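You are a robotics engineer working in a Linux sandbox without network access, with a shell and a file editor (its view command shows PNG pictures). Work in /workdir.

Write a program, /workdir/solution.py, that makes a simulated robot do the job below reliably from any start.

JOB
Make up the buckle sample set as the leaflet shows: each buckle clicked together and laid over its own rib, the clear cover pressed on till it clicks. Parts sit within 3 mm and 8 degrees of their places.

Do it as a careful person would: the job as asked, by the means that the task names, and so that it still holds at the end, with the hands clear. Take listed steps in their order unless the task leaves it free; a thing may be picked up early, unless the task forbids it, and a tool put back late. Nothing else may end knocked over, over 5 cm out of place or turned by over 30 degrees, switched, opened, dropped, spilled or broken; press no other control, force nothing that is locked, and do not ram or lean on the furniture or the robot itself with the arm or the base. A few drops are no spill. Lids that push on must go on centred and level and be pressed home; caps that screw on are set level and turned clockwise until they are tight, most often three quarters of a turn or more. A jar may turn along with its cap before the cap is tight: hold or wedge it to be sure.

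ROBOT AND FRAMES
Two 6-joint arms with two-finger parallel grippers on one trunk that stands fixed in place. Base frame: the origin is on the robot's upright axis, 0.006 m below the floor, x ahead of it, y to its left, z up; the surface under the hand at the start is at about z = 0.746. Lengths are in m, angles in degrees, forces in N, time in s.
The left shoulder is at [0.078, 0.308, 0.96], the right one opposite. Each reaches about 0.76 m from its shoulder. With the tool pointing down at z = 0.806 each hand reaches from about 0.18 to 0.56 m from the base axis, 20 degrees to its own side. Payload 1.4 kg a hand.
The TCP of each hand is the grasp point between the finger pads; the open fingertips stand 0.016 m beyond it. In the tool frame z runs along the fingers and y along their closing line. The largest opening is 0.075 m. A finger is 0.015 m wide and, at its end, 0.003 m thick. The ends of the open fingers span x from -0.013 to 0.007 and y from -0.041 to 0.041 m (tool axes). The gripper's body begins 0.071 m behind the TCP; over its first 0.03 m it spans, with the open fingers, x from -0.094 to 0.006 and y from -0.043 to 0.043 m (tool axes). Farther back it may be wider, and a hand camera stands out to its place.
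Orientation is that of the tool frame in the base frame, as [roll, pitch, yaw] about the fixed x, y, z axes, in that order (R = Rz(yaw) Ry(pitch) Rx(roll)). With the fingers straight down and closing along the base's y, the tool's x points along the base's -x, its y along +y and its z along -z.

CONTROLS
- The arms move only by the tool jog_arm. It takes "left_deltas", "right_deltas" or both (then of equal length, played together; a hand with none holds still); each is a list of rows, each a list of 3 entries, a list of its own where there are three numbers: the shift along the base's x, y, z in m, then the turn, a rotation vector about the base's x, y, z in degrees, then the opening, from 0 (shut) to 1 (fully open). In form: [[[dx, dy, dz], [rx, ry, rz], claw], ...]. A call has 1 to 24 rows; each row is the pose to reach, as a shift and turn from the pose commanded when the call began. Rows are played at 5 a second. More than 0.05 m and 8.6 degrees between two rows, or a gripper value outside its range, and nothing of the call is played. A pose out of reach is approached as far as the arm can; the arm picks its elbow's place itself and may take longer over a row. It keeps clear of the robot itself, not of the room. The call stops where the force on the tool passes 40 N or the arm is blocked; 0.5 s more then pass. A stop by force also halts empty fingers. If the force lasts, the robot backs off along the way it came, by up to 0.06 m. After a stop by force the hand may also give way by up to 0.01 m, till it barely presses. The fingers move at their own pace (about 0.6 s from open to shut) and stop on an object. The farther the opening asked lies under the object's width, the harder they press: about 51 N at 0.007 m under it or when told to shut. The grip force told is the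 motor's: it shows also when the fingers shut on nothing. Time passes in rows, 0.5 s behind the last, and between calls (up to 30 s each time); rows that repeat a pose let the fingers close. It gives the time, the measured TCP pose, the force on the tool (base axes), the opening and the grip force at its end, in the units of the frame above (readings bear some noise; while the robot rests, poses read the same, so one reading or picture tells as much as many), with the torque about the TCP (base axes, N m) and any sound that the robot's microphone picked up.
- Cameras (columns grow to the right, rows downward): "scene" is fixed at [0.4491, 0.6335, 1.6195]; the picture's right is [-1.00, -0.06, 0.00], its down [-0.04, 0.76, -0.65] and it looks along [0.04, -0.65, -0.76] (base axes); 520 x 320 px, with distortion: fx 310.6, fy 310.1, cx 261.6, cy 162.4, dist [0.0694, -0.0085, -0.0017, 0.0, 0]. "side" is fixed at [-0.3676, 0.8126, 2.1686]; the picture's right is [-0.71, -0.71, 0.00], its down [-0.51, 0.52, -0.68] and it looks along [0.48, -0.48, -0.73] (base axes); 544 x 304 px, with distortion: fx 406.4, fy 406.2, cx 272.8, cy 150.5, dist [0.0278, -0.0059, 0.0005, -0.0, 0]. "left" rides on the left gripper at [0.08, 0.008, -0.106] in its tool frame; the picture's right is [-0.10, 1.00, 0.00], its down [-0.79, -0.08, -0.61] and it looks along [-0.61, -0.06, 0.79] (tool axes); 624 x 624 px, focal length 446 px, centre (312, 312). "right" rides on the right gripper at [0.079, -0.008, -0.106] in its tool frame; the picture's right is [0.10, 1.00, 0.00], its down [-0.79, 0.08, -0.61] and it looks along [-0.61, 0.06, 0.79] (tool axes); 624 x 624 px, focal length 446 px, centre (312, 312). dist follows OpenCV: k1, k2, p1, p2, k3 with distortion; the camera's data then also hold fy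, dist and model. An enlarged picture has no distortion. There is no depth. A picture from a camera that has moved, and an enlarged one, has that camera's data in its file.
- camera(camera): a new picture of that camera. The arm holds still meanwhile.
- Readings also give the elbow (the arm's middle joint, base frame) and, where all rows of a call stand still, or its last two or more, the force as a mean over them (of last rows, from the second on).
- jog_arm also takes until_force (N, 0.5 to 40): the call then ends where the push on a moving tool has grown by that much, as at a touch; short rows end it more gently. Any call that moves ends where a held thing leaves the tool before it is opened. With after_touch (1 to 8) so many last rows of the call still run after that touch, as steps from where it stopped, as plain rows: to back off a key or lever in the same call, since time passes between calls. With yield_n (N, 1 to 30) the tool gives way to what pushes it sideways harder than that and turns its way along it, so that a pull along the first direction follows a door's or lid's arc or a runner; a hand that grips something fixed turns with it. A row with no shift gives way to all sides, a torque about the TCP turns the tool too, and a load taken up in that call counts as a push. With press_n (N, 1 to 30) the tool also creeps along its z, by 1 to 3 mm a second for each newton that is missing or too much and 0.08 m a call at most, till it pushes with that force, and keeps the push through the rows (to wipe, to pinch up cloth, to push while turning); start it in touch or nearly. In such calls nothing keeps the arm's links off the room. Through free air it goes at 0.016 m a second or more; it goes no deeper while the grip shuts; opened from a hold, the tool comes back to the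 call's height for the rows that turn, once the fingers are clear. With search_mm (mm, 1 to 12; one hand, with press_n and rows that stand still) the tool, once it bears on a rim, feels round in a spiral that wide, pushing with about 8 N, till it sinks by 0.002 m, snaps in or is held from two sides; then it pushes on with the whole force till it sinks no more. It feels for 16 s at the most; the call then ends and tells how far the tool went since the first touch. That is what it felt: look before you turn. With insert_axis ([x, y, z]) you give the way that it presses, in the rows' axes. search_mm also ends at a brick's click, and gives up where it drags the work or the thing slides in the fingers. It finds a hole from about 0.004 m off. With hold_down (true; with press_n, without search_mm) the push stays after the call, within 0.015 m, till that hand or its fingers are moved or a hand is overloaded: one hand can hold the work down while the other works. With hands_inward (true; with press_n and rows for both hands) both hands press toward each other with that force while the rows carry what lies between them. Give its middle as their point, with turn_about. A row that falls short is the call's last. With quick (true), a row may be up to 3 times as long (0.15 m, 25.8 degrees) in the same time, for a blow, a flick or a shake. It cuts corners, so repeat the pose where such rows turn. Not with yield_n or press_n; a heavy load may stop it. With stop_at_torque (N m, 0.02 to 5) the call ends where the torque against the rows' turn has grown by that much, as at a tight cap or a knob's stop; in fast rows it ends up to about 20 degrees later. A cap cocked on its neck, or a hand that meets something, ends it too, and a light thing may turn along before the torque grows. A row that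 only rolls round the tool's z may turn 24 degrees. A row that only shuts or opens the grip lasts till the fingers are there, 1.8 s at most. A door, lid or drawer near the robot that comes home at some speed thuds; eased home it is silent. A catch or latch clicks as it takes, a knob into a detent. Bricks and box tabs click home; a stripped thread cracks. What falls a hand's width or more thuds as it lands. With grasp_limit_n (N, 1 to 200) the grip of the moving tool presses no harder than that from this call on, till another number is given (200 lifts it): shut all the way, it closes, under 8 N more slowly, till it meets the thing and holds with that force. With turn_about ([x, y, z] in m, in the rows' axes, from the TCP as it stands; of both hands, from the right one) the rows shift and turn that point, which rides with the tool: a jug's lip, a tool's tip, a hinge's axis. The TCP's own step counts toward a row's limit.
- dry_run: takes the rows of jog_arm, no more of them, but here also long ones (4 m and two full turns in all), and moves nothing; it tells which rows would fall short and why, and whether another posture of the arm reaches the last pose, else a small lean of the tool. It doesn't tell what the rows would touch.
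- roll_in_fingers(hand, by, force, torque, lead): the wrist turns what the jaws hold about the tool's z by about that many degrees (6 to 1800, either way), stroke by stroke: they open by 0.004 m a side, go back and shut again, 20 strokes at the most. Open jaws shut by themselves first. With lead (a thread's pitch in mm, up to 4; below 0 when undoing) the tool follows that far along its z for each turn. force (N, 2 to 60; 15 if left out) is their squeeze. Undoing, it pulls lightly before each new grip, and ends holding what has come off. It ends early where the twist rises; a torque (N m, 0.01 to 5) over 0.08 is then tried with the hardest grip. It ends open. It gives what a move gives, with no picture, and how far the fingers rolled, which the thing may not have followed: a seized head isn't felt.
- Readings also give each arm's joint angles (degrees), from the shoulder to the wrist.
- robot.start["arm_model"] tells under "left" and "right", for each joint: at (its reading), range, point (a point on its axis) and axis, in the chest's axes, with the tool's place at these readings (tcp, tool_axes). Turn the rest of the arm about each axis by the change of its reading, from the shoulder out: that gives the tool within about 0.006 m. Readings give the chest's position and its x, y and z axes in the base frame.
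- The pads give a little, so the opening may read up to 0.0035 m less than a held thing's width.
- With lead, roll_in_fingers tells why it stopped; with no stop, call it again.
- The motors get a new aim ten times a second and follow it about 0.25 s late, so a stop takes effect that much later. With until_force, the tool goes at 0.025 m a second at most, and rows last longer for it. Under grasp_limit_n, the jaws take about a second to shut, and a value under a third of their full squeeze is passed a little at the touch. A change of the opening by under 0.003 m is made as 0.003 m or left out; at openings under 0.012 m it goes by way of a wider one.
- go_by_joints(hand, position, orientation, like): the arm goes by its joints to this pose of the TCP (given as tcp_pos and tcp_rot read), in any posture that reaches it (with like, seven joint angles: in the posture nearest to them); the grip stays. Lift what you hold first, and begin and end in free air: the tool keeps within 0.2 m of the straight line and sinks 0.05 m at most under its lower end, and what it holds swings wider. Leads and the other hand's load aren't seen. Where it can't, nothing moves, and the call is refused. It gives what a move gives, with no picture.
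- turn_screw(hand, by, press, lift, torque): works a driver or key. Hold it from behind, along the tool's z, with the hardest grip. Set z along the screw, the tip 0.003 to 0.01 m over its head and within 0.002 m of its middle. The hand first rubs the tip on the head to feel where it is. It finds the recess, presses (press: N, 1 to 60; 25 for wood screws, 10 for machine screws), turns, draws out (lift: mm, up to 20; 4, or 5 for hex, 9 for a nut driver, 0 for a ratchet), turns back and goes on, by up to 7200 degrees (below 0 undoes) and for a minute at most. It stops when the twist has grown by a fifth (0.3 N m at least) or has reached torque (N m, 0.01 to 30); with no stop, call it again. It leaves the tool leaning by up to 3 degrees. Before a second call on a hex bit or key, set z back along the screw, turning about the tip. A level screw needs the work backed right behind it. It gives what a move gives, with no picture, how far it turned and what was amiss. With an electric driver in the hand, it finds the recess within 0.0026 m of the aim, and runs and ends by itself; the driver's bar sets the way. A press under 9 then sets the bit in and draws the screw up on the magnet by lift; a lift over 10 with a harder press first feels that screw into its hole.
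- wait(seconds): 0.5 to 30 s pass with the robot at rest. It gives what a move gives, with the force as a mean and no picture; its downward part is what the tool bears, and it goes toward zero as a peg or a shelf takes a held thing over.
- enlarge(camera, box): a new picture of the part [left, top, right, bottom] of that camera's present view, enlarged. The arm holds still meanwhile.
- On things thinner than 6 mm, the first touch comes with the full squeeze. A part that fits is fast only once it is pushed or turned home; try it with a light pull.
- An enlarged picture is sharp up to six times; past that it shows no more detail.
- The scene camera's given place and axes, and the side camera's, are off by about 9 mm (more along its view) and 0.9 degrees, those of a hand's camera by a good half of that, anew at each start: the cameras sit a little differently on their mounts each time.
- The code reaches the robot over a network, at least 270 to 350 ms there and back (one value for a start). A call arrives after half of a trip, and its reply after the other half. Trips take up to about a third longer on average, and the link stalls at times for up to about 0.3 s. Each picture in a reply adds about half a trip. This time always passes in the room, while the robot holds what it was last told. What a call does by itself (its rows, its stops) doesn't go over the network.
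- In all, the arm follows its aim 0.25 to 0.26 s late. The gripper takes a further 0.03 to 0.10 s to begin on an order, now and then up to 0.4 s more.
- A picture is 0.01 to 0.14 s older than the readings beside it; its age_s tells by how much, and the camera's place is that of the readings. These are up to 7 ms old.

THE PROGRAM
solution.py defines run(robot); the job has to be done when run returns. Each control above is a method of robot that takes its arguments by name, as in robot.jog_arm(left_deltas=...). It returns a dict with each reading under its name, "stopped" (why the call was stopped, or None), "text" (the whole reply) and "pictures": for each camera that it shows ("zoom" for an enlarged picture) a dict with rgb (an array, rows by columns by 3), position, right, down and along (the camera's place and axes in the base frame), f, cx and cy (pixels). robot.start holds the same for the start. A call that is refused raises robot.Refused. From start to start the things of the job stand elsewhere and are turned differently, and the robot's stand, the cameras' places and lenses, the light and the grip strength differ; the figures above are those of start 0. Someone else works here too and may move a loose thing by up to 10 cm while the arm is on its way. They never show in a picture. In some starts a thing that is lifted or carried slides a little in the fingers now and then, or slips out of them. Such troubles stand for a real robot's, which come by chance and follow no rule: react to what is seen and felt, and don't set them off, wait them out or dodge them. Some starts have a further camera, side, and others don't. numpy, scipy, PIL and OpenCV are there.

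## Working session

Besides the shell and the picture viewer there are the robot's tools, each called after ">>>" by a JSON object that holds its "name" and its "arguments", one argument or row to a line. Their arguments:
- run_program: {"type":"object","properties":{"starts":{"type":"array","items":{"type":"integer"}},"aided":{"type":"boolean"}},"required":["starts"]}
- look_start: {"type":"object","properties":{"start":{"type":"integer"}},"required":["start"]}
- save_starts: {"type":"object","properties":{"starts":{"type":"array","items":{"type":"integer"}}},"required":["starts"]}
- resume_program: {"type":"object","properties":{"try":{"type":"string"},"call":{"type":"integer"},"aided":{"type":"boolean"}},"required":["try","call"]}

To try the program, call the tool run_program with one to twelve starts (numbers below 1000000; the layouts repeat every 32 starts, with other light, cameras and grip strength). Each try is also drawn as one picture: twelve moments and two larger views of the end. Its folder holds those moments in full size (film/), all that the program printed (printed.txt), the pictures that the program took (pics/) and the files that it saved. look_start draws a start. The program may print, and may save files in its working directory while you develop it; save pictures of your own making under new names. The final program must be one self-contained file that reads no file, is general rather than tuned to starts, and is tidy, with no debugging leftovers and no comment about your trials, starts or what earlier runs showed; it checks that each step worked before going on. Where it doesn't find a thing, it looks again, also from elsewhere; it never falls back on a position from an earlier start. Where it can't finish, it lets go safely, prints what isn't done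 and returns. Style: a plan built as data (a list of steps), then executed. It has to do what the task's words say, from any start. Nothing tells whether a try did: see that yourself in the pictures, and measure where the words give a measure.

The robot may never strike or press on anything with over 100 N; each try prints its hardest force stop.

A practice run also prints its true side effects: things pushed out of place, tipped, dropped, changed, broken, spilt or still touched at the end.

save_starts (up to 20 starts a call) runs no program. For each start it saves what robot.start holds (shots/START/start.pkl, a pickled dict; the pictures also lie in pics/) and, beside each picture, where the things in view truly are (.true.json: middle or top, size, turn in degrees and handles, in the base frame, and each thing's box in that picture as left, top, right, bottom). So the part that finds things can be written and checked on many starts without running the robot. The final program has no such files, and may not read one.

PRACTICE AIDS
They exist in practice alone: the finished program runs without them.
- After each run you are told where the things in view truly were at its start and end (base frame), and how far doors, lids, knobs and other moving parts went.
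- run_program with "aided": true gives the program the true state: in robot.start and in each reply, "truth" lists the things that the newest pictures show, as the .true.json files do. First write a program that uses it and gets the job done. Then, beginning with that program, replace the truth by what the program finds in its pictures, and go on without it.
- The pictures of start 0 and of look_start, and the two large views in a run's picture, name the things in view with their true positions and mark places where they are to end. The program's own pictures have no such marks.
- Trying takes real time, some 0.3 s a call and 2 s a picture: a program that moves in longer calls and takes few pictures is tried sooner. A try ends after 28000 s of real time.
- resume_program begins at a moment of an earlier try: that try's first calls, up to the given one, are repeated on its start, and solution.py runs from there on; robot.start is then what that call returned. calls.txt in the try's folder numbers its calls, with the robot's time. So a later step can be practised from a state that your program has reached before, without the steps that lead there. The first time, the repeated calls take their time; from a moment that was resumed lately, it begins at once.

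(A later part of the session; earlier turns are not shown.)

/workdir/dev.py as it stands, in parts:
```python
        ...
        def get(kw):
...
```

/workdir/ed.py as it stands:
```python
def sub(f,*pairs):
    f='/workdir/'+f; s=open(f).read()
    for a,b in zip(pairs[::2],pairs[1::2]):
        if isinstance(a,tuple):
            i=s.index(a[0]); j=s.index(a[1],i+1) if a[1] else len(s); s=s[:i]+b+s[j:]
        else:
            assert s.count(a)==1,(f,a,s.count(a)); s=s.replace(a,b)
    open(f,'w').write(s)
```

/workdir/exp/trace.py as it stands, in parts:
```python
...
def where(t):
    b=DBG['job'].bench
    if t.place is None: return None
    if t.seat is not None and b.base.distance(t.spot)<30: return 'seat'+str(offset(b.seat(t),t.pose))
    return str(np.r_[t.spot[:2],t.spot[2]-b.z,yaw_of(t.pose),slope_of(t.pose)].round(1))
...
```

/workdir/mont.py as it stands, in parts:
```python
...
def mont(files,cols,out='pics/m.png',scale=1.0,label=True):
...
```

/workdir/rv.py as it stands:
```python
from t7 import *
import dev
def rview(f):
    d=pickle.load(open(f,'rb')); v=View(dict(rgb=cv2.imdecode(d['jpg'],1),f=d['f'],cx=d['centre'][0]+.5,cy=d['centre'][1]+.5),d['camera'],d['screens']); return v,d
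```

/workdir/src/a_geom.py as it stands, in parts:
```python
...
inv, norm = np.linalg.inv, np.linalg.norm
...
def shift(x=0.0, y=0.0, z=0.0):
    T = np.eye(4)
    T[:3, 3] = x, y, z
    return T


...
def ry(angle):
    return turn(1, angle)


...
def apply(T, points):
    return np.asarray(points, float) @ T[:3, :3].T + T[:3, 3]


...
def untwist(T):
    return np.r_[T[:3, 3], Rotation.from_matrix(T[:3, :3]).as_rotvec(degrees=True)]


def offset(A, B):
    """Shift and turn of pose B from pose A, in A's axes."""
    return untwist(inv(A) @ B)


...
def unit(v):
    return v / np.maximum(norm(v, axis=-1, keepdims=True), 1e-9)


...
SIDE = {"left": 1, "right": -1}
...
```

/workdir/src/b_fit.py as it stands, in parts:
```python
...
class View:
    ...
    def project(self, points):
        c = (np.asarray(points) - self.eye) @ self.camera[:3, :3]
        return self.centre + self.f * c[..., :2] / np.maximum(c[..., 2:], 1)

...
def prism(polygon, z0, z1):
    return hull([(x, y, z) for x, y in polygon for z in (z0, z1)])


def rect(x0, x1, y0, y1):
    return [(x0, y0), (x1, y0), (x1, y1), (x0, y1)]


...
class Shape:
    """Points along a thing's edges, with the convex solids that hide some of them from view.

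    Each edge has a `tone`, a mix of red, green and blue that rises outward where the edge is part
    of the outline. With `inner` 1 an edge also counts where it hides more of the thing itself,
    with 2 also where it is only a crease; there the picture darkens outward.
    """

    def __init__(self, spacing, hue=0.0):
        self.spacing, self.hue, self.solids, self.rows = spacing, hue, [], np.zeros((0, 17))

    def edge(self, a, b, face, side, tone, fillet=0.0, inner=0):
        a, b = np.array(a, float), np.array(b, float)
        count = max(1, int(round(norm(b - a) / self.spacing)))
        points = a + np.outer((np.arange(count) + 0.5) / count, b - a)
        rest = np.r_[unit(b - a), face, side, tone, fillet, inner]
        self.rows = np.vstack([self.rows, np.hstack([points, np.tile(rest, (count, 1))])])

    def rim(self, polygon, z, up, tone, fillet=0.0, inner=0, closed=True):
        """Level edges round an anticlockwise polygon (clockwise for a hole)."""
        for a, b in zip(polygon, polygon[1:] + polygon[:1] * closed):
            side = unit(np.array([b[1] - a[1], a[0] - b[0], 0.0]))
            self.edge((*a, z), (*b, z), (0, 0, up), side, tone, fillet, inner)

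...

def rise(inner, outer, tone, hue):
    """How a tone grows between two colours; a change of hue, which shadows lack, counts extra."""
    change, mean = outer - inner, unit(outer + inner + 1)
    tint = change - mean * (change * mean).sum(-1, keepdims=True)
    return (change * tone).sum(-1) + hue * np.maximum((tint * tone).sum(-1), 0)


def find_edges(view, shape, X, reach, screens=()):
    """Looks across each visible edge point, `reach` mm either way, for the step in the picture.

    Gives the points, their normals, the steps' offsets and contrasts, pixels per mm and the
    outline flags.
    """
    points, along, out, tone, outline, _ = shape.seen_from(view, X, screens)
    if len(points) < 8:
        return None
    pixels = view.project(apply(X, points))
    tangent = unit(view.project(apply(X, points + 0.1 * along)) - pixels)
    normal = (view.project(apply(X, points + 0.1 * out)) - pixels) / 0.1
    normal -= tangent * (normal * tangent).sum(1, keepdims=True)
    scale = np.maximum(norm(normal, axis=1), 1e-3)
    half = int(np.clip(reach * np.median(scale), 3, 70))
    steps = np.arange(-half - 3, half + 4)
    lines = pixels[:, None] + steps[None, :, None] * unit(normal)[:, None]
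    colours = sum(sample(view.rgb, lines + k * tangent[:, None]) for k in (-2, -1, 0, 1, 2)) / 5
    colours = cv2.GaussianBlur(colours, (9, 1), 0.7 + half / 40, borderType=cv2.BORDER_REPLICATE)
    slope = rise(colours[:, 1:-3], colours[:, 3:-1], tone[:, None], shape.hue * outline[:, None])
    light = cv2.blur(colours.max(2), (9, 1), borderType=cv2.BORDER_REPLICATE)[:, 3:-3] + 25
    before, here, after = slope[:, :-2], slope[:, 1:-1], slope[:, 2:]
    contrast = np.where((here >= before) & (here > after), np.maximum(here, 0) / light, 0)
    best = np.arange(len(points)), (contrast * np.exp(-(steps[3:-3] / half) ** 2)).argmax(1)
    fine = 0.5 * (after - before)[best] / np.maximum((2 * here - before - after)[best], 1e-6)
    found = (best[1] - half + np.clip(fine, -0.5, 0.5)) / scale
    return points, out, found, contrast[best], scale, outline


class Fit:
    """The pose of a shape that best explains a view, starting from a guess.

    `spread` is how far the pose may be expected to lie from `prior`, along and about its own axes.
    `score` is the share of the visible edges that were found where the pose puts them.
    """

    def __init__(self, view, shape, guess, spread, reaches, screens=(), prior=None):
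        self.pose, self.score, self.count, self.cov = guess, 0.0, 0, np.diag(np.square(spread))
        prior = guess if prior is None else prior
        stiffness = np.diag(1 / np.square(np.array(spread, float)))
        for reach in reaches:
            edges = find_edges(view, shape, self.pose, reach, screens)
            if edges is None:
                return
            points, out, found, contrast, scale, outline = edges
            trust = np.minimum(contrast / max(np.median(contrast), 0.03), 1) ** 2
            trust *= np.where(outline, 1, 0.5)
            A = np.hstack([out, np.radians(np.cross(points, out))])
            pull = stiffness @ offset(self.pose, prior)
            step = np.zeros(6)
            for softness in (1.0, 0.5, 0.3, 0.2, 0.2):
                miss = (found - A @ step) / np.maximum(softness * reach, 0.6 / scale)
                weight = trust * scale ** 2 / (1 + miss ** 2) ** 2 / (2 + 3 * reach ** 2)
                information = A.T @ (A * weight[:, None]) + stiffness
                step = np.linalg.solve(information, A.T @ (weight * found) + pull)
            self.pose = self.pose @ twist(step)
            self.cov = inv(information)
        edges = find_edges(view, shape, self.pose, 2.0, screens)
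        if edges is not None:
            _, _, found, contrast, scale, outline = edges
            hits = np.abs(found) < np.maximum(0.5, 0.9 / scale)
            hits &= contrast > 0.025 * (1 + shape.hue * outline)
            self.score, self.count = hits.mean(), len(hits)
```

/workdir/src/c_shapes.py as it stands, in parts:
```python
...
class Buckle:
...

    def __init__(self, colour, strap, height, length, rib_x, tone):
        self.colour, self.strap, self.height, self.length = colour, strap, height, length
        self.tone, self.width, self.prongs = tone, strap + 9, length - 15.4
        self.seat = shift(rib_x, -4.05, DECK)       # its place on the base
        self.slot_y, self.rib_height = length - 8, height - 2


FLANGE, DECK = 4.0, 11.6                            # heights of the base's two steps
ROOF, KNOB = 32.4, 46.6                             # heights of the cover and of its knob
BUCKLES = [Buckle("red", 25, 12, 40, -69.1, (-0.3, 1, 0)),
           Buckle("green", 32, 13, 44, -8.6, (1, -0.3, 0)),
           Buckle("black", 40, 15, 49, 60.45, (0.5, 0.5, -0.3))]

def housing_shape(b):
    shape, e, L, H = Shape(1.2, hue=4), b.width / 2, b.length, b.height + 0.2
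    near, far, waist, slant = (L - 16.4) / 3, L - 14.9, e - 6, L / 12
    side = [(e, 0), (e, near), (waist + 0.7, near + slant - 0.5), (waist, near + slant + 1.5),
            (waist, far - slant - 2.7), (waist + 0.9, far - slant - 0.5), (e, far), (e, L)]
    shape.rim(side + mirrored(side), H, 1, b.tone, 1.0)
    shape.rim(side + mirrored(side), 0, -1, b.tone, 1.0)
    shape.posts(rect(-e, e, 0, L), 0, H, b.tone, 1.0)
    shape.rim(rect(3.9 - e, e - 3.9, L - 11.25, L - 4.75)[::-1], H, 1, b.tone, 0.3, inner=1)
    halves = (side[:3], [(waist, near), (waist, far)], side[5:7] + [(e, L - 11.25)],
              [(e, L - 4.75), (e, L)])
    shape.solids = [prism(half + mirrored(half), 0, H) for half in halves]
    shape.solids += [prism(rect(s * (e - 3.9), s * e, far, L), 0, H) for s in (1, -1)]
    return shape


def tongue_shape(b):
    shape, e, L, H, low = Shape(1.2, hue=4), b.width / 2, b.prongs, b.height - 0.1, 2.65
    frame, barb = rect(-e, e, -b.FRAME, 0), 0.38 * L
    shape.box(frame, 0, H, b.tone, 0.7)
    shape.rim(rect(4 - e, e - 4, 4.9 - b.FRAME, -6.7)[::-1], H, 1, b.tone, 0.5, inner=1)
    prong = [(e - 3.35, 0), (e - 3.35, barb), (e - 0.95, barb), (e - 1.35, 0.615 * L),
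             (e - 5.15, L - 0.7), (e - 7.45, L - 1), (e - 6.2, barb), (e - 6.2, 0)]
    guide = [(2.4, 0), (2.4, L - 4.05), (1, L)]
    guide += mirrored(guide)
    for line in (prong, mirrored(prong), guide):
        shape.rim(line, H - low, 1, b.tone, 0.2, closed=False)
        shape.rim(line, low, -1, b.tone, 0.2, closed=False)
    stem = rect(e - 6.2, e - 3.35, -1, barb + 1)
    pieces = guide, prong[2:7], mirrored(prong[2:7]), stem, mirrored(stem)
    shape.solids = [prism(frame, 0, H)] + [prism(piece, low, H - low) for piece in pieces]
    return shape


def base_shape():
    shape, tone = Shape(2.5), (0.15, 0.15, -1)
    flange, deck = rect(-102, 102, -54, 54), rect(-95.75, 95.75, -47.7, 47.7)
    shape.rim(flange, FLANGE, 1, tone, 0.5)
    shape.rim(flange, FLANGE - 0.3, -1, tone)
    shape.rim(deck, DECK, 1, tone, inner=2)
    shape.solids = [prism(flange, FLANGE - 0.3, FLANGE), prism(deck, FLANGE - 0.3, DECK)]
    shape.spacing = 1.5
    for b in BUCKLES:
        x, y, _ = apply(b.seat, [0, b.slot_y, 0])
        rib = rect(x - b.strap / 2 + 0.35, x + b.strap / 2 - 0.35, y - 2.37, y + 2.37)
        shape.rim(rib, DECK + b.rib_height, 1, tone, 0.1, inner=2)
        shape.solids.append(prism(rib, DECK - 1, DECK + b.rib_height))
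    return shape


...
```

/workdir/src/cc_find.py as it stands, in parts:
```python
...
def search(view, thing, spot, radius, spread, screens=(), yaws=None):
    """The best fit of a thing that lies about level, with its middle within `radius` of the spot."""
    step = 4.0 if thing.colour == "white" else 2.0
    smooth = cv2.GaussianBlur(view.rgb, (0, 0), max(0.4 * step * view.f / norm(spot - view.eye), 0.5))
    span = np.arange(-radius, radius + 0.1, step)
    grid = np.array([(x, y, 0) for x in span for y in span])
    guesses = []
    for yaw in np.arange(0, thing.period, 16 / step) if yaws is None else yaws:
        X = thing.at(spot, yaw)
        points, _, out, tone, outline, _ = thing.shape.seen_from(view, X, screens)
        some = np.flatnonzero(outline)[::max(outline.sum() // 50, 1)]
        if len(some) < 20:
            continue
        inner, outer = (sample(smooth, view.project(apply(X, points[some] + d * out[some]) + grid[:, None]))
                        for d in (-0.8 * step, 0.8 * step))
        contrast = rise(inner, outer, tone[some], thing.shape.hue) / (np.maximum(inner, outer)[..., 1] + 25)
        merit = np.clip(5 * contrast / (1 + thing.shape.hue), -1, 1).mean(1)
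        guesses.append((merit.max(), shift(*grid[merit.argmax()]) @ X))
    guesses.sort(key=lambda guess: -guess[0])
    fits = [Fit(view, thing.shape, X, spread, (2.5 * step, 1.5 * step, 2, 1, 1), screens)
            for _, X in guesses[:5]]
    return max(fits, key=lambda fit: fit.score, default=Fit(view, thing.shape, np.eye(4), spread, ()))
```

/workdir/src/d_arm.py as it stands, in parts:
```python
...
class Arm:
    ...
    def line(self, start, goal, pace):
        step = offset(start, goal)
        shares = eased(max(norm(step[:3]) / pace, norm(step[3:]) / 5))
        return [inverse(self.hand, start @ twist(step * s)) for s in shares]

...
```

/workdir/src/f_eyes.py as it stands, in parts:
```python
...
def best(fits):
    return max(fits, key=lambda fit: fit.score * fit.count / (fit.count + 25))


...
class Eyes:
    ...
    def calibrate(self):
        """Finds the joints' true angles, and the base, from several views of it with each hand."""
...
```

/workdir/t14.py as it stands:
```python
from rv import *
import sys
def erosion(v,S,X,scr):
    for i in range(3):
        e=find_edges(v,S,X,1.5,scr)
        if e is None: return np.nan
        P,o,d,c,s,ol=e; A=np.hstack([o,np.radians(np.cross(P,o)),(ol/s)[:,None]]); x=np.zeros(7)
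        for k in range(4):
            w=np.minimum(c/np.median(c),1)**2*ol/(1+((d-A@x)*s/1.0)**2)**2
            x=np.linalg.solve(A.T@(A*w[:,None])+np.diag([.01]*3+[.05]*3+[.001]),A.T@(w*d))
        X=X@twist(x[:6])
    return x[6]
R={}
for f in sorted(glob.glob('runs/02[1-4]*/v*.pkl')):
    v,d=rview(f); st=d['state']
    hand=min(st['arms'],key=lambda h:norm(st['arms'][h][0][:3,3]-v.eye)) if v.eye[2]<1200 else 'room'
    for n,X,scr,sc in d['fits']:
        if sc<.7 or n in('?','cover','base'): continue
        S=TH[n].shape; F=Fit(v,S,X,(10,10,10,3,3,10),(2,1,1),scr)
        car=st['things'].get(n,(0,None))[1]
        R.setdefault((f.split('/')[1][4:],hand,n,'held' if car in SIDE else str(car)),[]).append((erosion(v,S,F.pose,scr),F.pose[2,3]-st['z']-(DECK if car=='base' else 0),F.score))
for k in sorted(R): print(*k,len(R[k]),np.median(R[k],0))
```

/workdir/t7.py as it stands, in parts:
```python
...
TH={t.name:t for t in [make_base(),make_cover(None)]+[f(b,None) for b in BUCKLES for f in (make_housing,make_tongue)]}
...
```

View /workdir/pics/m.png

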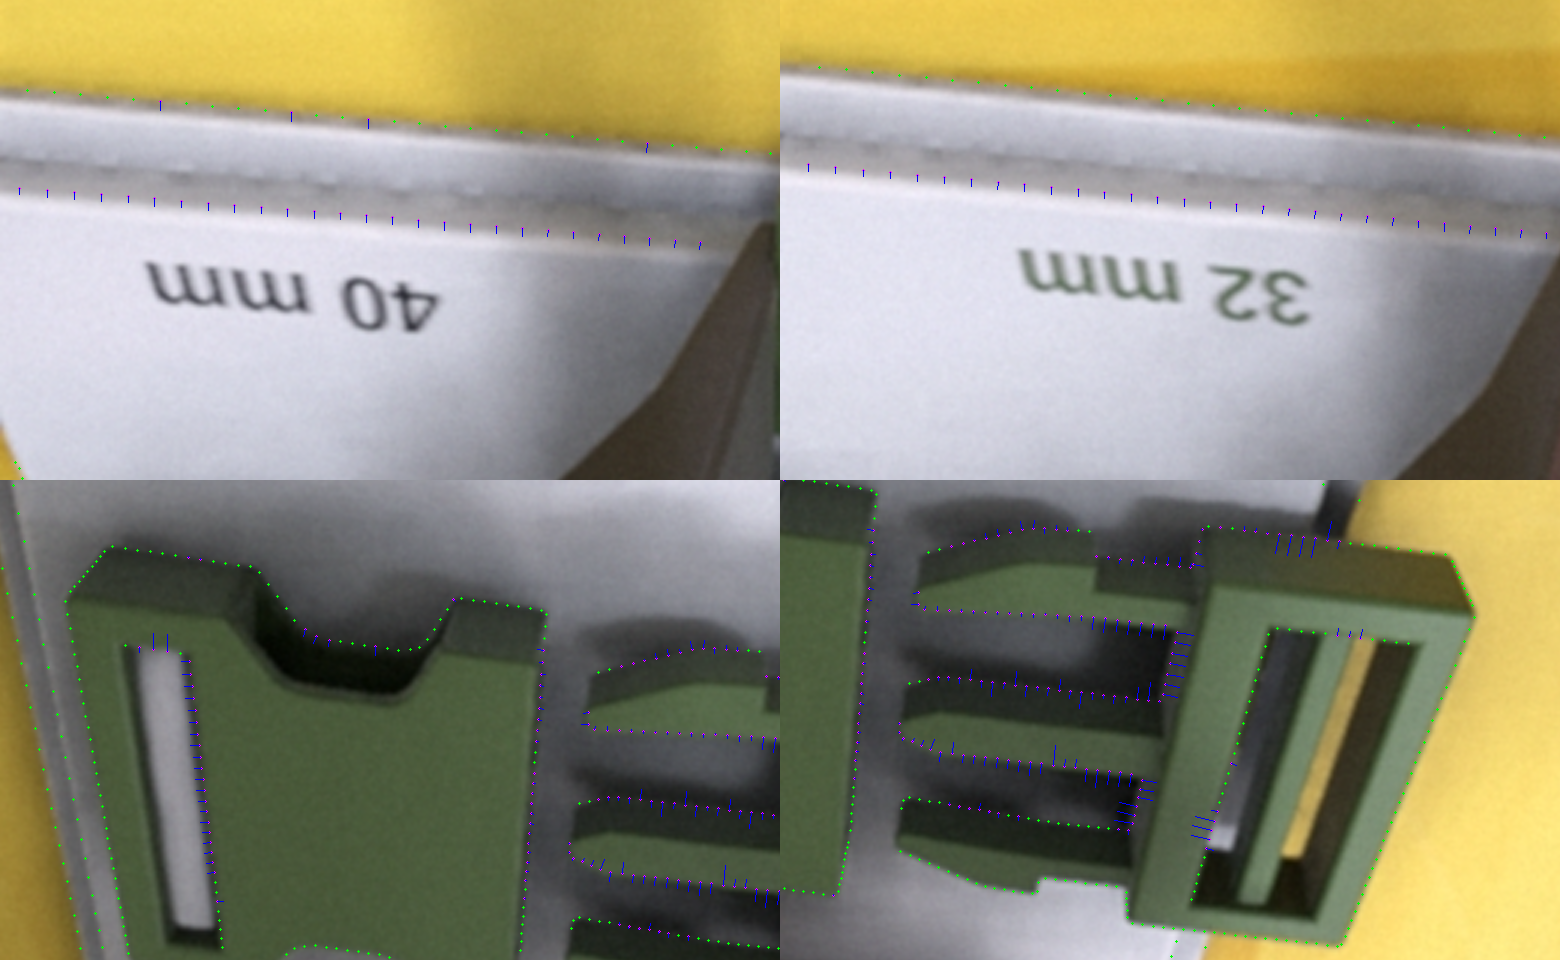

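```bash
cd /workdir && cp -r src old/src_0240 && python3 - <<'E'
from ed import sub
sub('src/b_fit.py',
'''    with 2 also where it is only a crease; there the picture darkens outward.
    """

    def __init__(self, spacing, hue=0.0):
        self.spacing, self.hue, self.solids, self.rows = spacing, hue, [], np.zeros((0, 17))
''','''    with 2 also where it is only a crease; there the picture darkens outward. `hue` is the way
    that the colour, apart from its brightness, changes outward across the outline.
    """

    def __init__(self, spacing, hue=(0, 0, 0)):
        self.spacing, self.hue = spacing, np.array(hue, float)
        self.solids, self.rows = [], np.zeros((0, 17))
''',
('def rise(','def find_edges'),'''def rise(change, colour, tone, hue):
    """How much a change of a colour looks like an edge; shadows change no hue, so count less."""
    colour = unit(colour + 1)
    tint = change - colour * (change * colour).sum(-1, keepdims=True)
    return (change * tone).sum(-1) + np.maximum((tint * hue).sum(-1), 0)


''',
'''    slope = rise(colours[:, 1:-3], colours[:, 3:-1], tone[:, None], shape.hue * outline[:, None])
    light = cv2.blur(colours.max(2), (9, 1), borderType=cv2.BORDER_REPLICATE)[:, 3:-3] + 25
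''','''    mean = cv2.blur(colours, (13, 1), borderType=cv2.BORDER_REPLICATE)
    slope = rise(colours[:, 3:-1] - colours[:, 1:-3], mean[:, 2:-2], tone[:, None],
                 shape.hue * outline[:, None, None])
    light = mean[:, 3:-3].max(2) + 25
''',
'''    `score` is the share of the visible edges that were found where the pose puts them.
''','''    `score` is the share of the visible edges that were found where the pose puts them; `merit`
    also weighs their number and contrast, to choose between fits.
''',
"        self.pose, self.score, self.count, self.cov = guess, 0.0, 0, np.diag(np.square(spread))\n","        self.pose, self.score, self.merit, self.count = guess, 0.0, 0.0, 0\n",
"            self.cov = inv(information)\n","",
'''            hits &= contrast > 0.025 * (1 + shape.hue * outline)
            self.score, self.count = hits.mean(), len(hits)
''','''            contrast = contrast / np.where(outline & shape.hue.any(), 4, 1)
            hits &= contrast > 0.025
            self.score, self.count = hits.mean(), len(hits)
            nearness = 1 / (1 + (found / np.maximum(0.7, 1.2 / scale)) ** 4)
            self.merit = np.sum(np.sqrt(contrast) * nearness * (1 + outline)) / (self.count + 60)
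''')
sub('src/c_shapes.py',
"rib_x, tone):","rib_x, tone, hue):",
"        self.tone, self.width, self.prongs = tone, strap + 9, length - 15.4\n","        self.tone, self.hue, self.width, self.prongs = tone, hue, strap + 9, length - 15.4\n",
"(-0.3, 1, 0)),","(-0.3, 1, 0), (-3, 3, 0)),","(1, -0.3, 0)),","(1, -0.3, 0), (3.5, -4, 0.5)),","(0.5, 0.5, -0.3))]","(0.5, 0.5, -0.3), (1.5, 1.5, -2))]",
"Shape(1.2, hue=4), b.width / 2, b.length","Shape(1.2, b.hue), b.width / 2, b.length",
"Shape(1.2, hue=4), b.width / 2, b.prongs","Shape(1.2, b.hue), b.width / 2, b.prongs")
sub('src/cc_find.py',
'''        contrast = rise(inner, outer, tone[some], thing.shape.hue) / (np.maximum(inner, outer)[..., 1] + 25)
        merit = np.clip(5 * contrast / (1 + thing.shape.hue), -1, 1).mean(1)
''','''        contrast = rise(outer - inner, outer + inner, tone[some], thing.shape.hue)
        contrast /= np.maximum(inner, outer)[..., 1] + 25
        merit = np.clip(contrast * (1 if thing.shape.hue.any() else 5), -1, 1).mean(1)
''',"key=lambda fit: fit.score, default","key=lambda fit: fit.merit, default")
sub('src/f_eyes.py',"fit.score * fit.count / (fit.count + 25))","fit.merit)")
E
python3 t14.py | grep -v room; cat t12.py; cat > c7.py <<'E'
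from rv import *
def base(fx=102,fy=54,zf=4,th=.3,fr=.5,dx=95.75,dy=47.7,zd=11.6,dr=0,hue=0,rz_=0,ry_=0,rt=2.37,rw=.35,rr=.1):
    shape, tone = Shape(2.5,np.array((.5,.5,-1))*hue), (0.15, 0.15, -1)
    flange, deck = rect(-fx, fx, -fy, fy), rect(-dx, dx, -dy, dy)
    shape.rim(flange, zf, 1, tone, fr); shape.rim(flange, zf-th, -1, tone)
    shape.rim(deck, zd, 1, tone, dr, inner=2)
    shape.solids = [prism(flange, zf-th, zf), prism(deck, zf-th, zd)]
    shape.spacing = 1.5
    for b in BUCKLES:
        x, y, _ = apply(b.seat, [0, b.slot_y+ry_, 0])
        rib = rect(x - b.strap / 2 + rw, x + b.strap / 2 - rw, y - rt, y + rt)
        shape.rim(rib, DECK + b.rib_height+rz_, 1, tone, rr, inner=2)
        shape.solids.append(prism(rib, DECK - 1, DECK + b.rib_height+rz_))
    return shape
if __name__=='__main__':
  items=[]
  for f in sorted(glob.glob('runs/02[34]*/v*.pkl')):
    v,d=rview(f)
    if v.eye[2]>1200 or ('024' in f and int(f[-7:-4])%3): continue
    for n,X,scr,sc in d['fits']:
        if n=='base' and sc>.75: items.append([v,X,scr,{},X])
  print(len(items))
  for hue in (0,2):
    for it in items: it[3]=dict(hue=hue)
    p=dict(fy=54,zf=4,th=.8,fr=.5,dx=95.75,dy=47.7,dr=0.3,rz_=0,ry_=0,rt=2.37,rw=.35,rr=.1)
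    p=calibrate(base,p,items,list(p),reach=(1.5,1))
E
python3 c7.py
```

```text
start0 left green housing None 1 [-0.35 -2.87  0.99]
start0 left red housing None 2 [0.12 0.64 0.99]
start0 left red housing base 1 [-0.12 -0.3   0.87]
start0 left red housing held 17 [ 0.39 32.31  1.  ]
start3 left black housing None 1 [ 0.09 -1.62  1.  ]
start3 left green housing None 1 [-0.41 -2.33  0.99]
start3 left green housing base 1 [-0.14 -0.5   0.85]
start3 left green housing held 3 [-0.3  34.53  1.  ]
start3 left green tongue None 1 [-0.86 -2.61  0.83]
start3 left green tongue base 1 [-0.45 -0.03  0.82]
start3 left green tongue held 19 [-0.1  20.06  0.93]
start3 left red housing None 1 [ 0.04 -2.17  0.99]
start3 left red housing base 2 [ 0.2  -0.9   0.92]
start3 left red housing held 4 [-0.02 32.66  0.99]
start3 left red tongue base 3 [ 0.16 -1.55  0.98]
start3 left red tongue held 10 [ 0.53 21.19  0.87]
start3 right black housing None 1 [ 0.3  -1.48  0.98]
start3 right black housing base 1 [-0.67 -0.17  0.79]
start3 right black housing held 3 [-0.62 35.88  0.99]
start3 right green housing base 1 [-0.33  0.55  0.94]
start3 right green tongue None 3 [-0.59 -0.95  0.85]
start3 right green tongue base 1 [-0.08  0.25  0.83]
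start3 right green tongue held 30 [-0.1  22.25  0.89]
start3 right red tongue None 1 [-0.14 -0.99  0.88]
start3 right red tongue base 2 [-0.21  0.04  0.88]
start3 right red tongue held 3 [ 0.04 27.18  0.95]
from t7 import *
import dev
B=pickle.load(open('bench7.pkl','rb'))
for hue,clip,dd,bl in ((0,.2,1,.5),(3,.5,1,.5),(6,.8,1,.5),(3,.5,.7,.35),(3,1,.7,.35),(6,2,.7,.35)):
    rng=np.random.default_rng(0); R={}; dev.CLIP=clip; dev.DD=dd; dev.BL=bl
    for t in TH.values():
        if t.name not in('base','cover'): t.shape.hue=hue
    for n,rgb,f,c,C,scr,P,X,sc in B:
        if n=='cover': continue
        th=TH[n]; M=X@twist(rng.normal(0,1,6)*(0,0,2.5,.8,.8,0))@inv(P); P=M@P
        v=View(dict(rgb=rgb,f=f,cx=c[0]+.5,cy=c[1]+.5),M@C,[(s,M@T) for s,T in scr]); q=apply(X,th.middle)+np.r_[rng.uniform(-14,14,2),0]
        F=search(v,th,q,18,(20,20,4,2,2,10)); o=offset(P,F.pose)
        oth=TH[n.split()[0]+(' tongue' if 'hous' in n else ' housing')]
        R.setdefault(n,[]).append((norm(o[:2])<2.5 and abs(o[5])<4,F.score,search(v,oth,q,18,(20,20,4,2,2,10)).score,abs(o[2])))
    print(hue,clip,dd,bl)
    for n,r in sorted(R.items()): r=np.array(r); print('  ',n,int(r[:,0].sum()),len(r),'score',r[:,1].min().round(2),np.median(r[:,1]).round(2),'other',r[:,2].max().round(2),'dz',np.median(r[:,3]).round(1))
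84
fy=53.98, zf=3.3, th=1.06, fr=-0.37, dx=95.8, dy=47.76, dr=-0.03, rz_=-0.19, ry_=-0.07, rt=2.24, rw=0.49, rr=-0.6
  score [0.7  0.71 0.74 0.76 0.8  0.8  0.8  0.81] med 0.95 res 0.063
fy=54.0, zf=3.07, th=1.16, fr=-0.65, dx=95.77, dy=47.74, dr=-0.11, rz_=-0.26, ry_=-0.08, rt=2.22, rw=0.52, rr=-0.73
  score [0.71 0.78 0.78 0.79 0.8  0.81 0.83 0.86] med 0.98 res 0.045
```

```bash
cd /workdir && sed -i 's/for hue in (0,2):/for hue in (1,2):/; s/p=dict(fy=54,zf=4,th=.8,fr=.5,dx=95.75,dy=47.7,dr=0.3,rz_=0,ry_=0,rt=2.37,rw=.35,rr=.1)/p=dict(fy=54,zf=3.6,th=1.5,fr=0,dx=95.75,dy=47.7,dr=0,rz_=0,ry_=0,rt=2.37,rw=.35,rr=0)/; s/items,list(p),/items,[k for k in p if k not in("fr","dr","rr")],rounds=10,/' c7.py && python3 c7.py
```

```text
84
fy=53.99, zf=3.46, th=1.61, dx=95.77, dy=47.79, rz_=-0.03, ry_=-0.11, rt=2.41, rw=0.35
  score [0.7  0.74 0.76 0.77 0.81 0.83 0.84 0.85] med 0.98 res 0.048
fy=54.0, zf=3.44, th=1.61, dx=95.76, dy=47.78, rz_=-0.04, ry_=-0.11, rt=2.41, rw=0.35
  score [0.71 0.76 0.78 0.78 0.8  0.84 0.84 0.87] med 0.98 res 0.046
```

```bash
cd /workdir && python3 - <<'E'
from ed import sub
sub('src/c_shapes.py',
('''    shape, tone = Shape(2.5), (0.15''','    shape.spacing = 1.5'),'''    shape, tone = Shape(2.5, (1, 1, -2)), (0.15, 0.15, -1)
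    flange, deck = rect(-102, 102, -54, 54), rect(-95.77, 95.77, -47.78, 47.78)
    shape.rim(flange, FLANGE, 1, tone)
    shape.rim(flange, FLANGE - 1.6, -1, tone)
    shape.rim(deck, DECK, 1, tone, inner=2)
    shape.solids = [prism(flange, FLANGE - 1.6, FLANGE), prism(deck, FLANGE - 1, DECK)]
''',"FLANGE, DECK = 4.0, 11.6 ","FLANGE, DECK = 3.45, 11.6","-4.05, DECK","-4.15, DECK")
E
cat > t16.py <<'E'
from rv import *
import sys
for f in sorted(sum((glob.glob(a) for a in sys.argv[1:]),[])):
    v,d=rview(f); st=d['state']; line=f[5:]
    if v.eye[2]>1200 or 'base' not in st['things']: continue
    for n,X,scr,sc in d['fits']:
        car=st['things'].get(n,(0,None))[1]
        if n=='base': fits=[Fit(v,TH[n].shape,X@shift(*s),(8,8,3,.7,.7,4),(5,3,2,1,1),scr,X) for s in itertools.product((0,-7,7),(0,-6,6,-11,11))]; ref=np.eye(4)
        elif car in SIDE:
            ref=st['arms'][car][0]; g=inv(X)@ref@shift(z=11)
            fits=[Fit(v,TH[n].shape,X@g@shift(x,0,z)@ry(p)@inv(g),(3,6,6,10,3,3),(4,3,2,1,1),scr) for x,z,p in itertools.product((-6,0,6),(-4,4),(-12,0,12))]
        else: continue
        b=best(fits); o=[x for x in fits if norm(offset(b.pose,x.pose)[:3])>3]; u=untwist(inv(ref)@b.pose)
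        line+=f' | {n[:9]} {u[:3].round(1)} s{b.score:.2f}/{b.count} m{b.merit:.2f} 2nd {best(o).merit/b.merit if o else 0:.2f}'
    if '|' in line: print(line)
E
python3 t16.py 'runs/023_start3/v0[2-4]*.pkl' 'runs/024_start3/v0[5-9]*.pkl'
```

```text
023_start3/v023.pkl | base [372.4 -19.3 736.6] s0.91/399 m0.55 2nd 0.26
023_start3/v025.pkl | red housi [31.6 -1.  14.4] s1.00/126 m0.71 2nd 0.49 | base [348.7  17.4 735.3] s1.00/174 m0.50 2nd 0.67
023_start3/v026.pkl | red housi [31.6 -1.  14.3] s0.99/126 m0.71 2nd 0.49 | base [349.   17.8 735.4] s1.00/175 m0.50 2nd 0.68
023_start3/v027.pkl | red housi [31.6 -1.  14.3] s0.99/126 m0.71 2nd 0.50 | base [349.2  17.8 735.1] s1.00/175 m0.50 2nd 0.68
023_start3/v028.pkl | red housi [31.6 -1.  14.3] s0.83/126 m0.63 2nd 0.65 | base [345.2  19.6 734.9] s0.93/181 m0.45 2nd 0.65
023_start3/v029.pkl | base [346.1  19.5 734.7] s1.00/171 m0.50 2nd 0.70
023_start3/v031.pkl | green hou [34.2  0.  18.7] s1.00/155 m0.53 2nd 0.52 | base [345.3  19.2 736.2] s0.73/273 m0.54 2nd 0.53
023_start3/v032.pkl | green hou [34.2  0.  18.6] s1.00/155 m0.53 2nd 0.53 | base [345.9  19.2 736.4] s0.68/273 m0.52 2nd 0.55
023_start3/v033.pkl | green hou [34.2 -0.  18.5] s0.82/154 m0.45 2nd 0.83 | base [339.9  22.7 736. ] s0.86/147 m0.46 2nd 0.36
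023_start3/v034.pkl | base [339.9  22.2 736.3] s0.91/271 m0.52 2nd 0.47
023_start3/v037.pkl | black hou [38.2  0.4 17.6] s0.98/177 m0.43 2nd 0.71 | base [339.8  21.9 736.4] s0.93/81 m0.36 2nd 0.61
023_start3/v038.pkl | black hou [38.2  0.4 17.6] s0.99/177 m0.43 2nd 0.71 | base [339.6  21.9 736.7] s0.88/88 m0.36 2nd 0.60
023_start3/v039.pkl | black hou [38.2  0.4 17.6] s0.81/176 m0.37 2nd 0.89 | base [335.7  18.  736.7] s0.80/65 m0.32 2nd 0.45
023_start3/v040.pkl | base [336.5  19.  736.8] s0.89/92 m0.38 2nd 0.64
023_start3/v042.pkl | red tongu [-14.5  -0.2  17.3] s0.96/114 m0.56 2nd 0.80 | base [336.2  20.1 736.7] s0.91/127 m0.45 2nd 0.47
023_start3/v043.pkl | red tongu [-14.4  -0.1  17.5] s0.97/117 m0.56 2nd 0.74 | base [336.4  20.2 737.2] s1.00/124 m0.46 2nd 0.47
023_start3/v044.pkl | red tongu [-14.2  -0.   17.4] s0.83/143 m0.60 2nd 0.91 | base [336.1  19.3 736.8] s0.93/110 m0.42 2nd 0.36
023_start3/v045.pkl | base [336.4  20.4 737.1] s0.99/160 m0.48 2nd 0.68
023_start3/v046.pkl | base [337.5  20.9 737.1] s0.98/41 m0.31 2nd 0.58
023_start3/v047.pkl | base [336.7  17.9 737. ] s1.00/332 m0.62 2nd 0.77
023_start3/v048.pkl | base [338.2  19.8 736.1] s1.00/224 m0.57 2nd 0.77
023_start3/v049.pkl | red tongu [-14.5  -0.   18.7] s0.81/95 m0.45 2nd 0.76 | base [336.1  20.5 736.7] s0.99/147 m0.48 2nd 0.83
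024_start3/v050.pkl | green ton [-13.   -0.1  19.4] s0.92/145 m0.41 2nd 0.74 | base [335.3  19.8 736.9] s0.91/210 m0.52 2nd 0.59
024_start3/v051.pkl | green ton [-13.1  -0.1  19.5] s0.97/140 m0.41 2nd 0.71 | base [335.5  20.  737.3] s0.99/183 m0.55 2nd 0.57
024_start3/v052.pkl | green ton [-12.9  -0.2  19.2] s0.85/181 m0.43 2nd 0.89 | base [335.3  19.7 737.1] s1.00/149 m0.50 2nd 0.58
024_start3/v053.pkl | green ton [-13.1  -0.2  19.3] s0.81/195 m0.38 2nd 0.88 | base [335.3  19.7 737.2] s0.97/180 m0.52 2nd 0.57
024_start3/v054.pkl | green ton [-13.2  -0.1  19.7] s0.80/146 m0.35 2nd 0.81 | base [335.4  19.9 737.1] s0.99/176 m0.48 2nd 0.78
024_start3/v055.pkl | green ton [-13.1  -0.1  19.5] s0.97/148 m0.41 2nd 0.65 | base [335.5  19.8 737.2] s0.98/172 m0.52 2nd 0.50
024_start3/v056.pkl | green ton [-13.2  -0.   19.8] s0.99/148 m0.43 2nd 0.66 | base [335.5  19.9 737.3] s0.99/172 m0.53 2nd 0.50
024_start3/v057.pkl | green ton [-13.2  -0.2  19.4] s0.91/182 m0.43 2nd 0.84 | base [335.4  19.8 737.1] s0.99/138 m0.47 2nd 0.57
024_start3/v058.pkl | green ton [-13.1  -0.2  19.4] s0.92/157 m0.43 2nd 0.77 | base [335.9  20.3 737.4] s0.99/154 m0.50 2nd 0.52
024_start3/v059.pkl | green ton [-13.2  -0.1  19.6] s0.95/146 m0.40 2nd 0.68 | base [335.6  20.  737.1] s0.91/180 m0.49 2nd 0.52
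024_start3/v060.pkl | green ton [-13.1  -0.2  19.4] s0.97/147 m0.42 2nd 0.67 | base [335.6  20.1 737.2] s0.98/174 m0.53 2nd 0.52
024_start3/v061.pkl | green ton [-13.1  -0.1  19.3] s0.90/182 m0.42 2nd 0.85 | base [335.3  19.8 737.1] s0.96/143 m0.47 2nd 0.50
024_start3/v063.pkl | green ton [-16.3  -0.   20.3] s0.95/138 m0.40 2nd 0.66 | base [335.3  19.7 737.3] s0.99/180 m0.54 2nd 0.58
024_start3/v064.pkl | green ton [-16.3   0.1  20.6] s0.97/145 m0.41 2nd 0.68 | base [335.6  19.7 737.5] s0.93/178 m0.50 2nd 0.54
024_start3/v065.pkl | green ton [-16.4   0.1  20.6] s0.98/140 m0.41 2nd 0.67 | base [335.3  20.1 737.4] s0.98/184 m0.55 2nd 0.55
024_start3/v066.pkl | green ton [-16.1   0.   20.3] s0.99/141 m0.42 2nd 0.70 | base [335.6  19.7 737.1] s0.98/184 m0.55 2nd 0.55
024_start3/v067.pkl | green ton [-16.4   0.2  20.8] s0.99/138 m0.41 2nd 0.73 | base [335.6  20.2 737.6] s0.98/186 m0.55 2nd 0.56
024_start3/v068.pkl | green ton [-16.2   0.   20.2] s0.87/173 m0.42 2nd 0.81 | base [335.4  19.9 737.3] s0.98/145 m0.49 2nd 0.51
024_start3/v069.pkl | green ton [-16.   -0.1  19.9] s0.92/147 m0.42 2nd 0.77 | base [335.4  20.  737.5] s0.97/164 m0.52 2nd 0.57
024_start3/v070.pkl | green ton [-16.3   0.   20.5] s0.96/143 m0.40 2nd 0.65 | base [335.5  19.9 737.2] s1.00/169 m0.52 2nd 0.51
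024_start3/v071.pkl | green ton [-16.4   0.1  20.6] s0.99/139 m0.40 2nd 0.76 | base [335.5  19.7 737.3] s0.99/178 m0.54 2nd 0.54
024_start3/v072.pkl | green ton [-16.2   0.   20.4] s0.97/140 m0.41 2nd 0.74 | base [335.4  20.2 737.5] s0.97/182 m0.54 2nd 0.55
024_start3/v073.pkl | green ton [-16.2  -0.   20.2] s0.87/173 m0.41 2nd 0.81 | base [335.4  19.8 737.2] s0.97/144 m0.48 2nd 0.51
024_start3/v074.pkl | green ton [-16.1  -0.1  20.1] s0.95/150 m0.43 2nd 0.75 | base [335.7  20.2 737.5] s0.99/162 m0.52 2nd 0.56
024_start3/v075.pkl | green ton [-16.3   0.   20.5] s0.94/144 m0.40 2nd 0.64 | base [335.7  19.8 737.2] s1.00/168 m0.53 2nd 0.52
024_start3/v076.pkl | green ton [-16.   -0.1  19.8] s0.81/185 m0.42 2nd 0.87 | base [335.1  19.1 737.1] s1.00/148 m0.50 2nd 0.56
024_start3/v078.pkl | green ton [-16.5  -0.2  18.6] s0.83/143 m0.36 2nd 0.78 | base [335.6  19.1 737.4] s0.96/186 m0.52 2nd 0.56
024_start3/v079.pkl | green ton [-16.5  -0.1  18.6] s0.99/138 m0.42 2nd 0.69 | base [335.1  19.3 737.4] s1.00/163 m0.52 2nd 0.55
024_start3/v080.pkl | green ton [-16.6  -0.1  18.7] s0.99/136 m0.42 2nd 0.69 | base [335.2  19.2 737.4] s1.00/170 m0.53 2nd 0.53
024_start3/v081.pkl | green ton [-16.5  -0.1  18.7] s0.98/137 m0.42 2nd 0.69 | base [335.2  18.9 737.3] s1.00/167 m0.53 2nd 0.57
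024_start3/v082.pkl | green ton [-16.4  -0.2  18.3] s0.81/178 m0.41 2nd 0.91 | base [334.9  18.9 737.3] s1.00/147 m0.50 2nd 0.55
024_start3/v083.pkl | base [335.5  19.9 737.4] s0.99/149 m0.51 2nd 0.51
024_start3/v084.pkl | base [336.9  20.4 737.3] s0.97/152 m0.46 2nd 0.26
024_start3/v091.pkl | base [335.9  18.9 737. ] s0.85/249 m0.55 2nd 0.65
024_start3/v092.pkl | green ton [-14.5   0.1  20.4] s0.95/128 m0.42 2nd 0.82 | base [335.6  20.6 737. ] s0.87/246 m0.55 2nd 0.61
024_start3/v093.pkl | green ton [-14.6   0.1  20.5] s0.92/137 m0.42 2nd 0.83 | base [335.5  20.6 736.3] s0.86/243 m0.54 2nd 0.61
024_start3/v094.pkl | green ton [-14.6   0.1  20.4] s0.93/135 m0.42 2nd 0.82 | base [335.6  20.4 736.7] s0.87/245 m0.55 2nd 0.61
024_start3/v095.pkl | green ton [-14.6   0.1  20.4] s0.94/134 m0.42 2nd 0.81 | base [338.7  21.8 737. ] s0.87/242 m0.55 2nd 0.59
024_start3/v096.pkl | green ton [-14.6   0.1  20.5] s0.92/139 m0.42 2nd 0.82 | base [338.1  22.1 736.8] s0.87/246 m0.54 2nd 0.60
024_start3/v097.pkl | green ton [-14.7   0.2  20.3] s0.93/137 m0.42 2nd 0.84 | base [338.3  22.  736.3] s0.89/246 m0.55 2nd 0.60
024_start3/v098.pkl | green ton [-14.6   0.1  20.4] s0.93/135 m0.42 2nd 0.83 | base [338.3  22.  736.8] s0.88/246 m0.55 2nd 0.61
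024_start3/v099.pkl | green ton [-14.6   0.2  20.4] s0.92/138 m0.42 2nd 0.82 | base [338.4  22.2 736.3] s0.89/246 m0.55 2nd 0.61
```

```bash
cd /workdir && cat > miss.py <<'E'
from rv import *
import sys
ims=[]; k=float(sys.argv[1])
for f in sys.argv[2:]:
    v,d=rview(f); img=cv2.resize((255*(v.rgb[...,::-1]/255)**.8).astype(np.uint8),None,fx=k,fy=k,interpolation=cv2.INTER_CUBIC)
    for n,X,scr,sc in d['fits']:
        if sc<.35 or n=='?': continue
        S=TH[n].shape; X=Fit(v,S,X,(8,8,3,.7,.7,4) if n=='base' else (8,8,8,5,5,5),(3,2,1,1),scr).pose; P,o,dd,c,s,ol=find_edges(v,S,X,2.0,scr)
        hit=(np.abs(dd)<np.maximum(.5,.9/s))&(c>.025*(1+3*S.hue.any()*ol)); print(f,n,hit.mean().round(2),hit[ol].mean().round(2),np.percentile(c[ol],[10,50,90]))
        for p,q,h in zip(v.project(apply(X,P)),v.project(apply(X,P+o*dd[:,None])),hit):
            cv2.circle(img,tuple(int(a) for a in (p+.5)*k),1,(0,255,0) if h else (255,0,255),-1)
            if not h: cv2.line(img,tuple(int(a) for a in (p+.5)*k),tuple(int(a) for a in (q+.5)*k),(255,0,0))
    ims.append(img[:int(img.shape[0]*.8)])
mont.mont(ims,2 if k>1 else 3)
E
python3 miss.py 1.6 runs/023_start3/v032.pkl runs/024_start3/v091.pkl
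```

```text
runs/023_start3/v032.pkl green housing 1.0 1.0 [0.46 0.57 0.82]
runs/023_start3/v032.pkl base 0.68 0.73 [0.71 0.82 0.91]
runs/024_start3/v091.pkl base 0.85 0.99 [0.69 0.83 0.99]
runs/024_start3/v091.pkl green tongue 0.86 0.85 [0.36 0.44 0.64]
```

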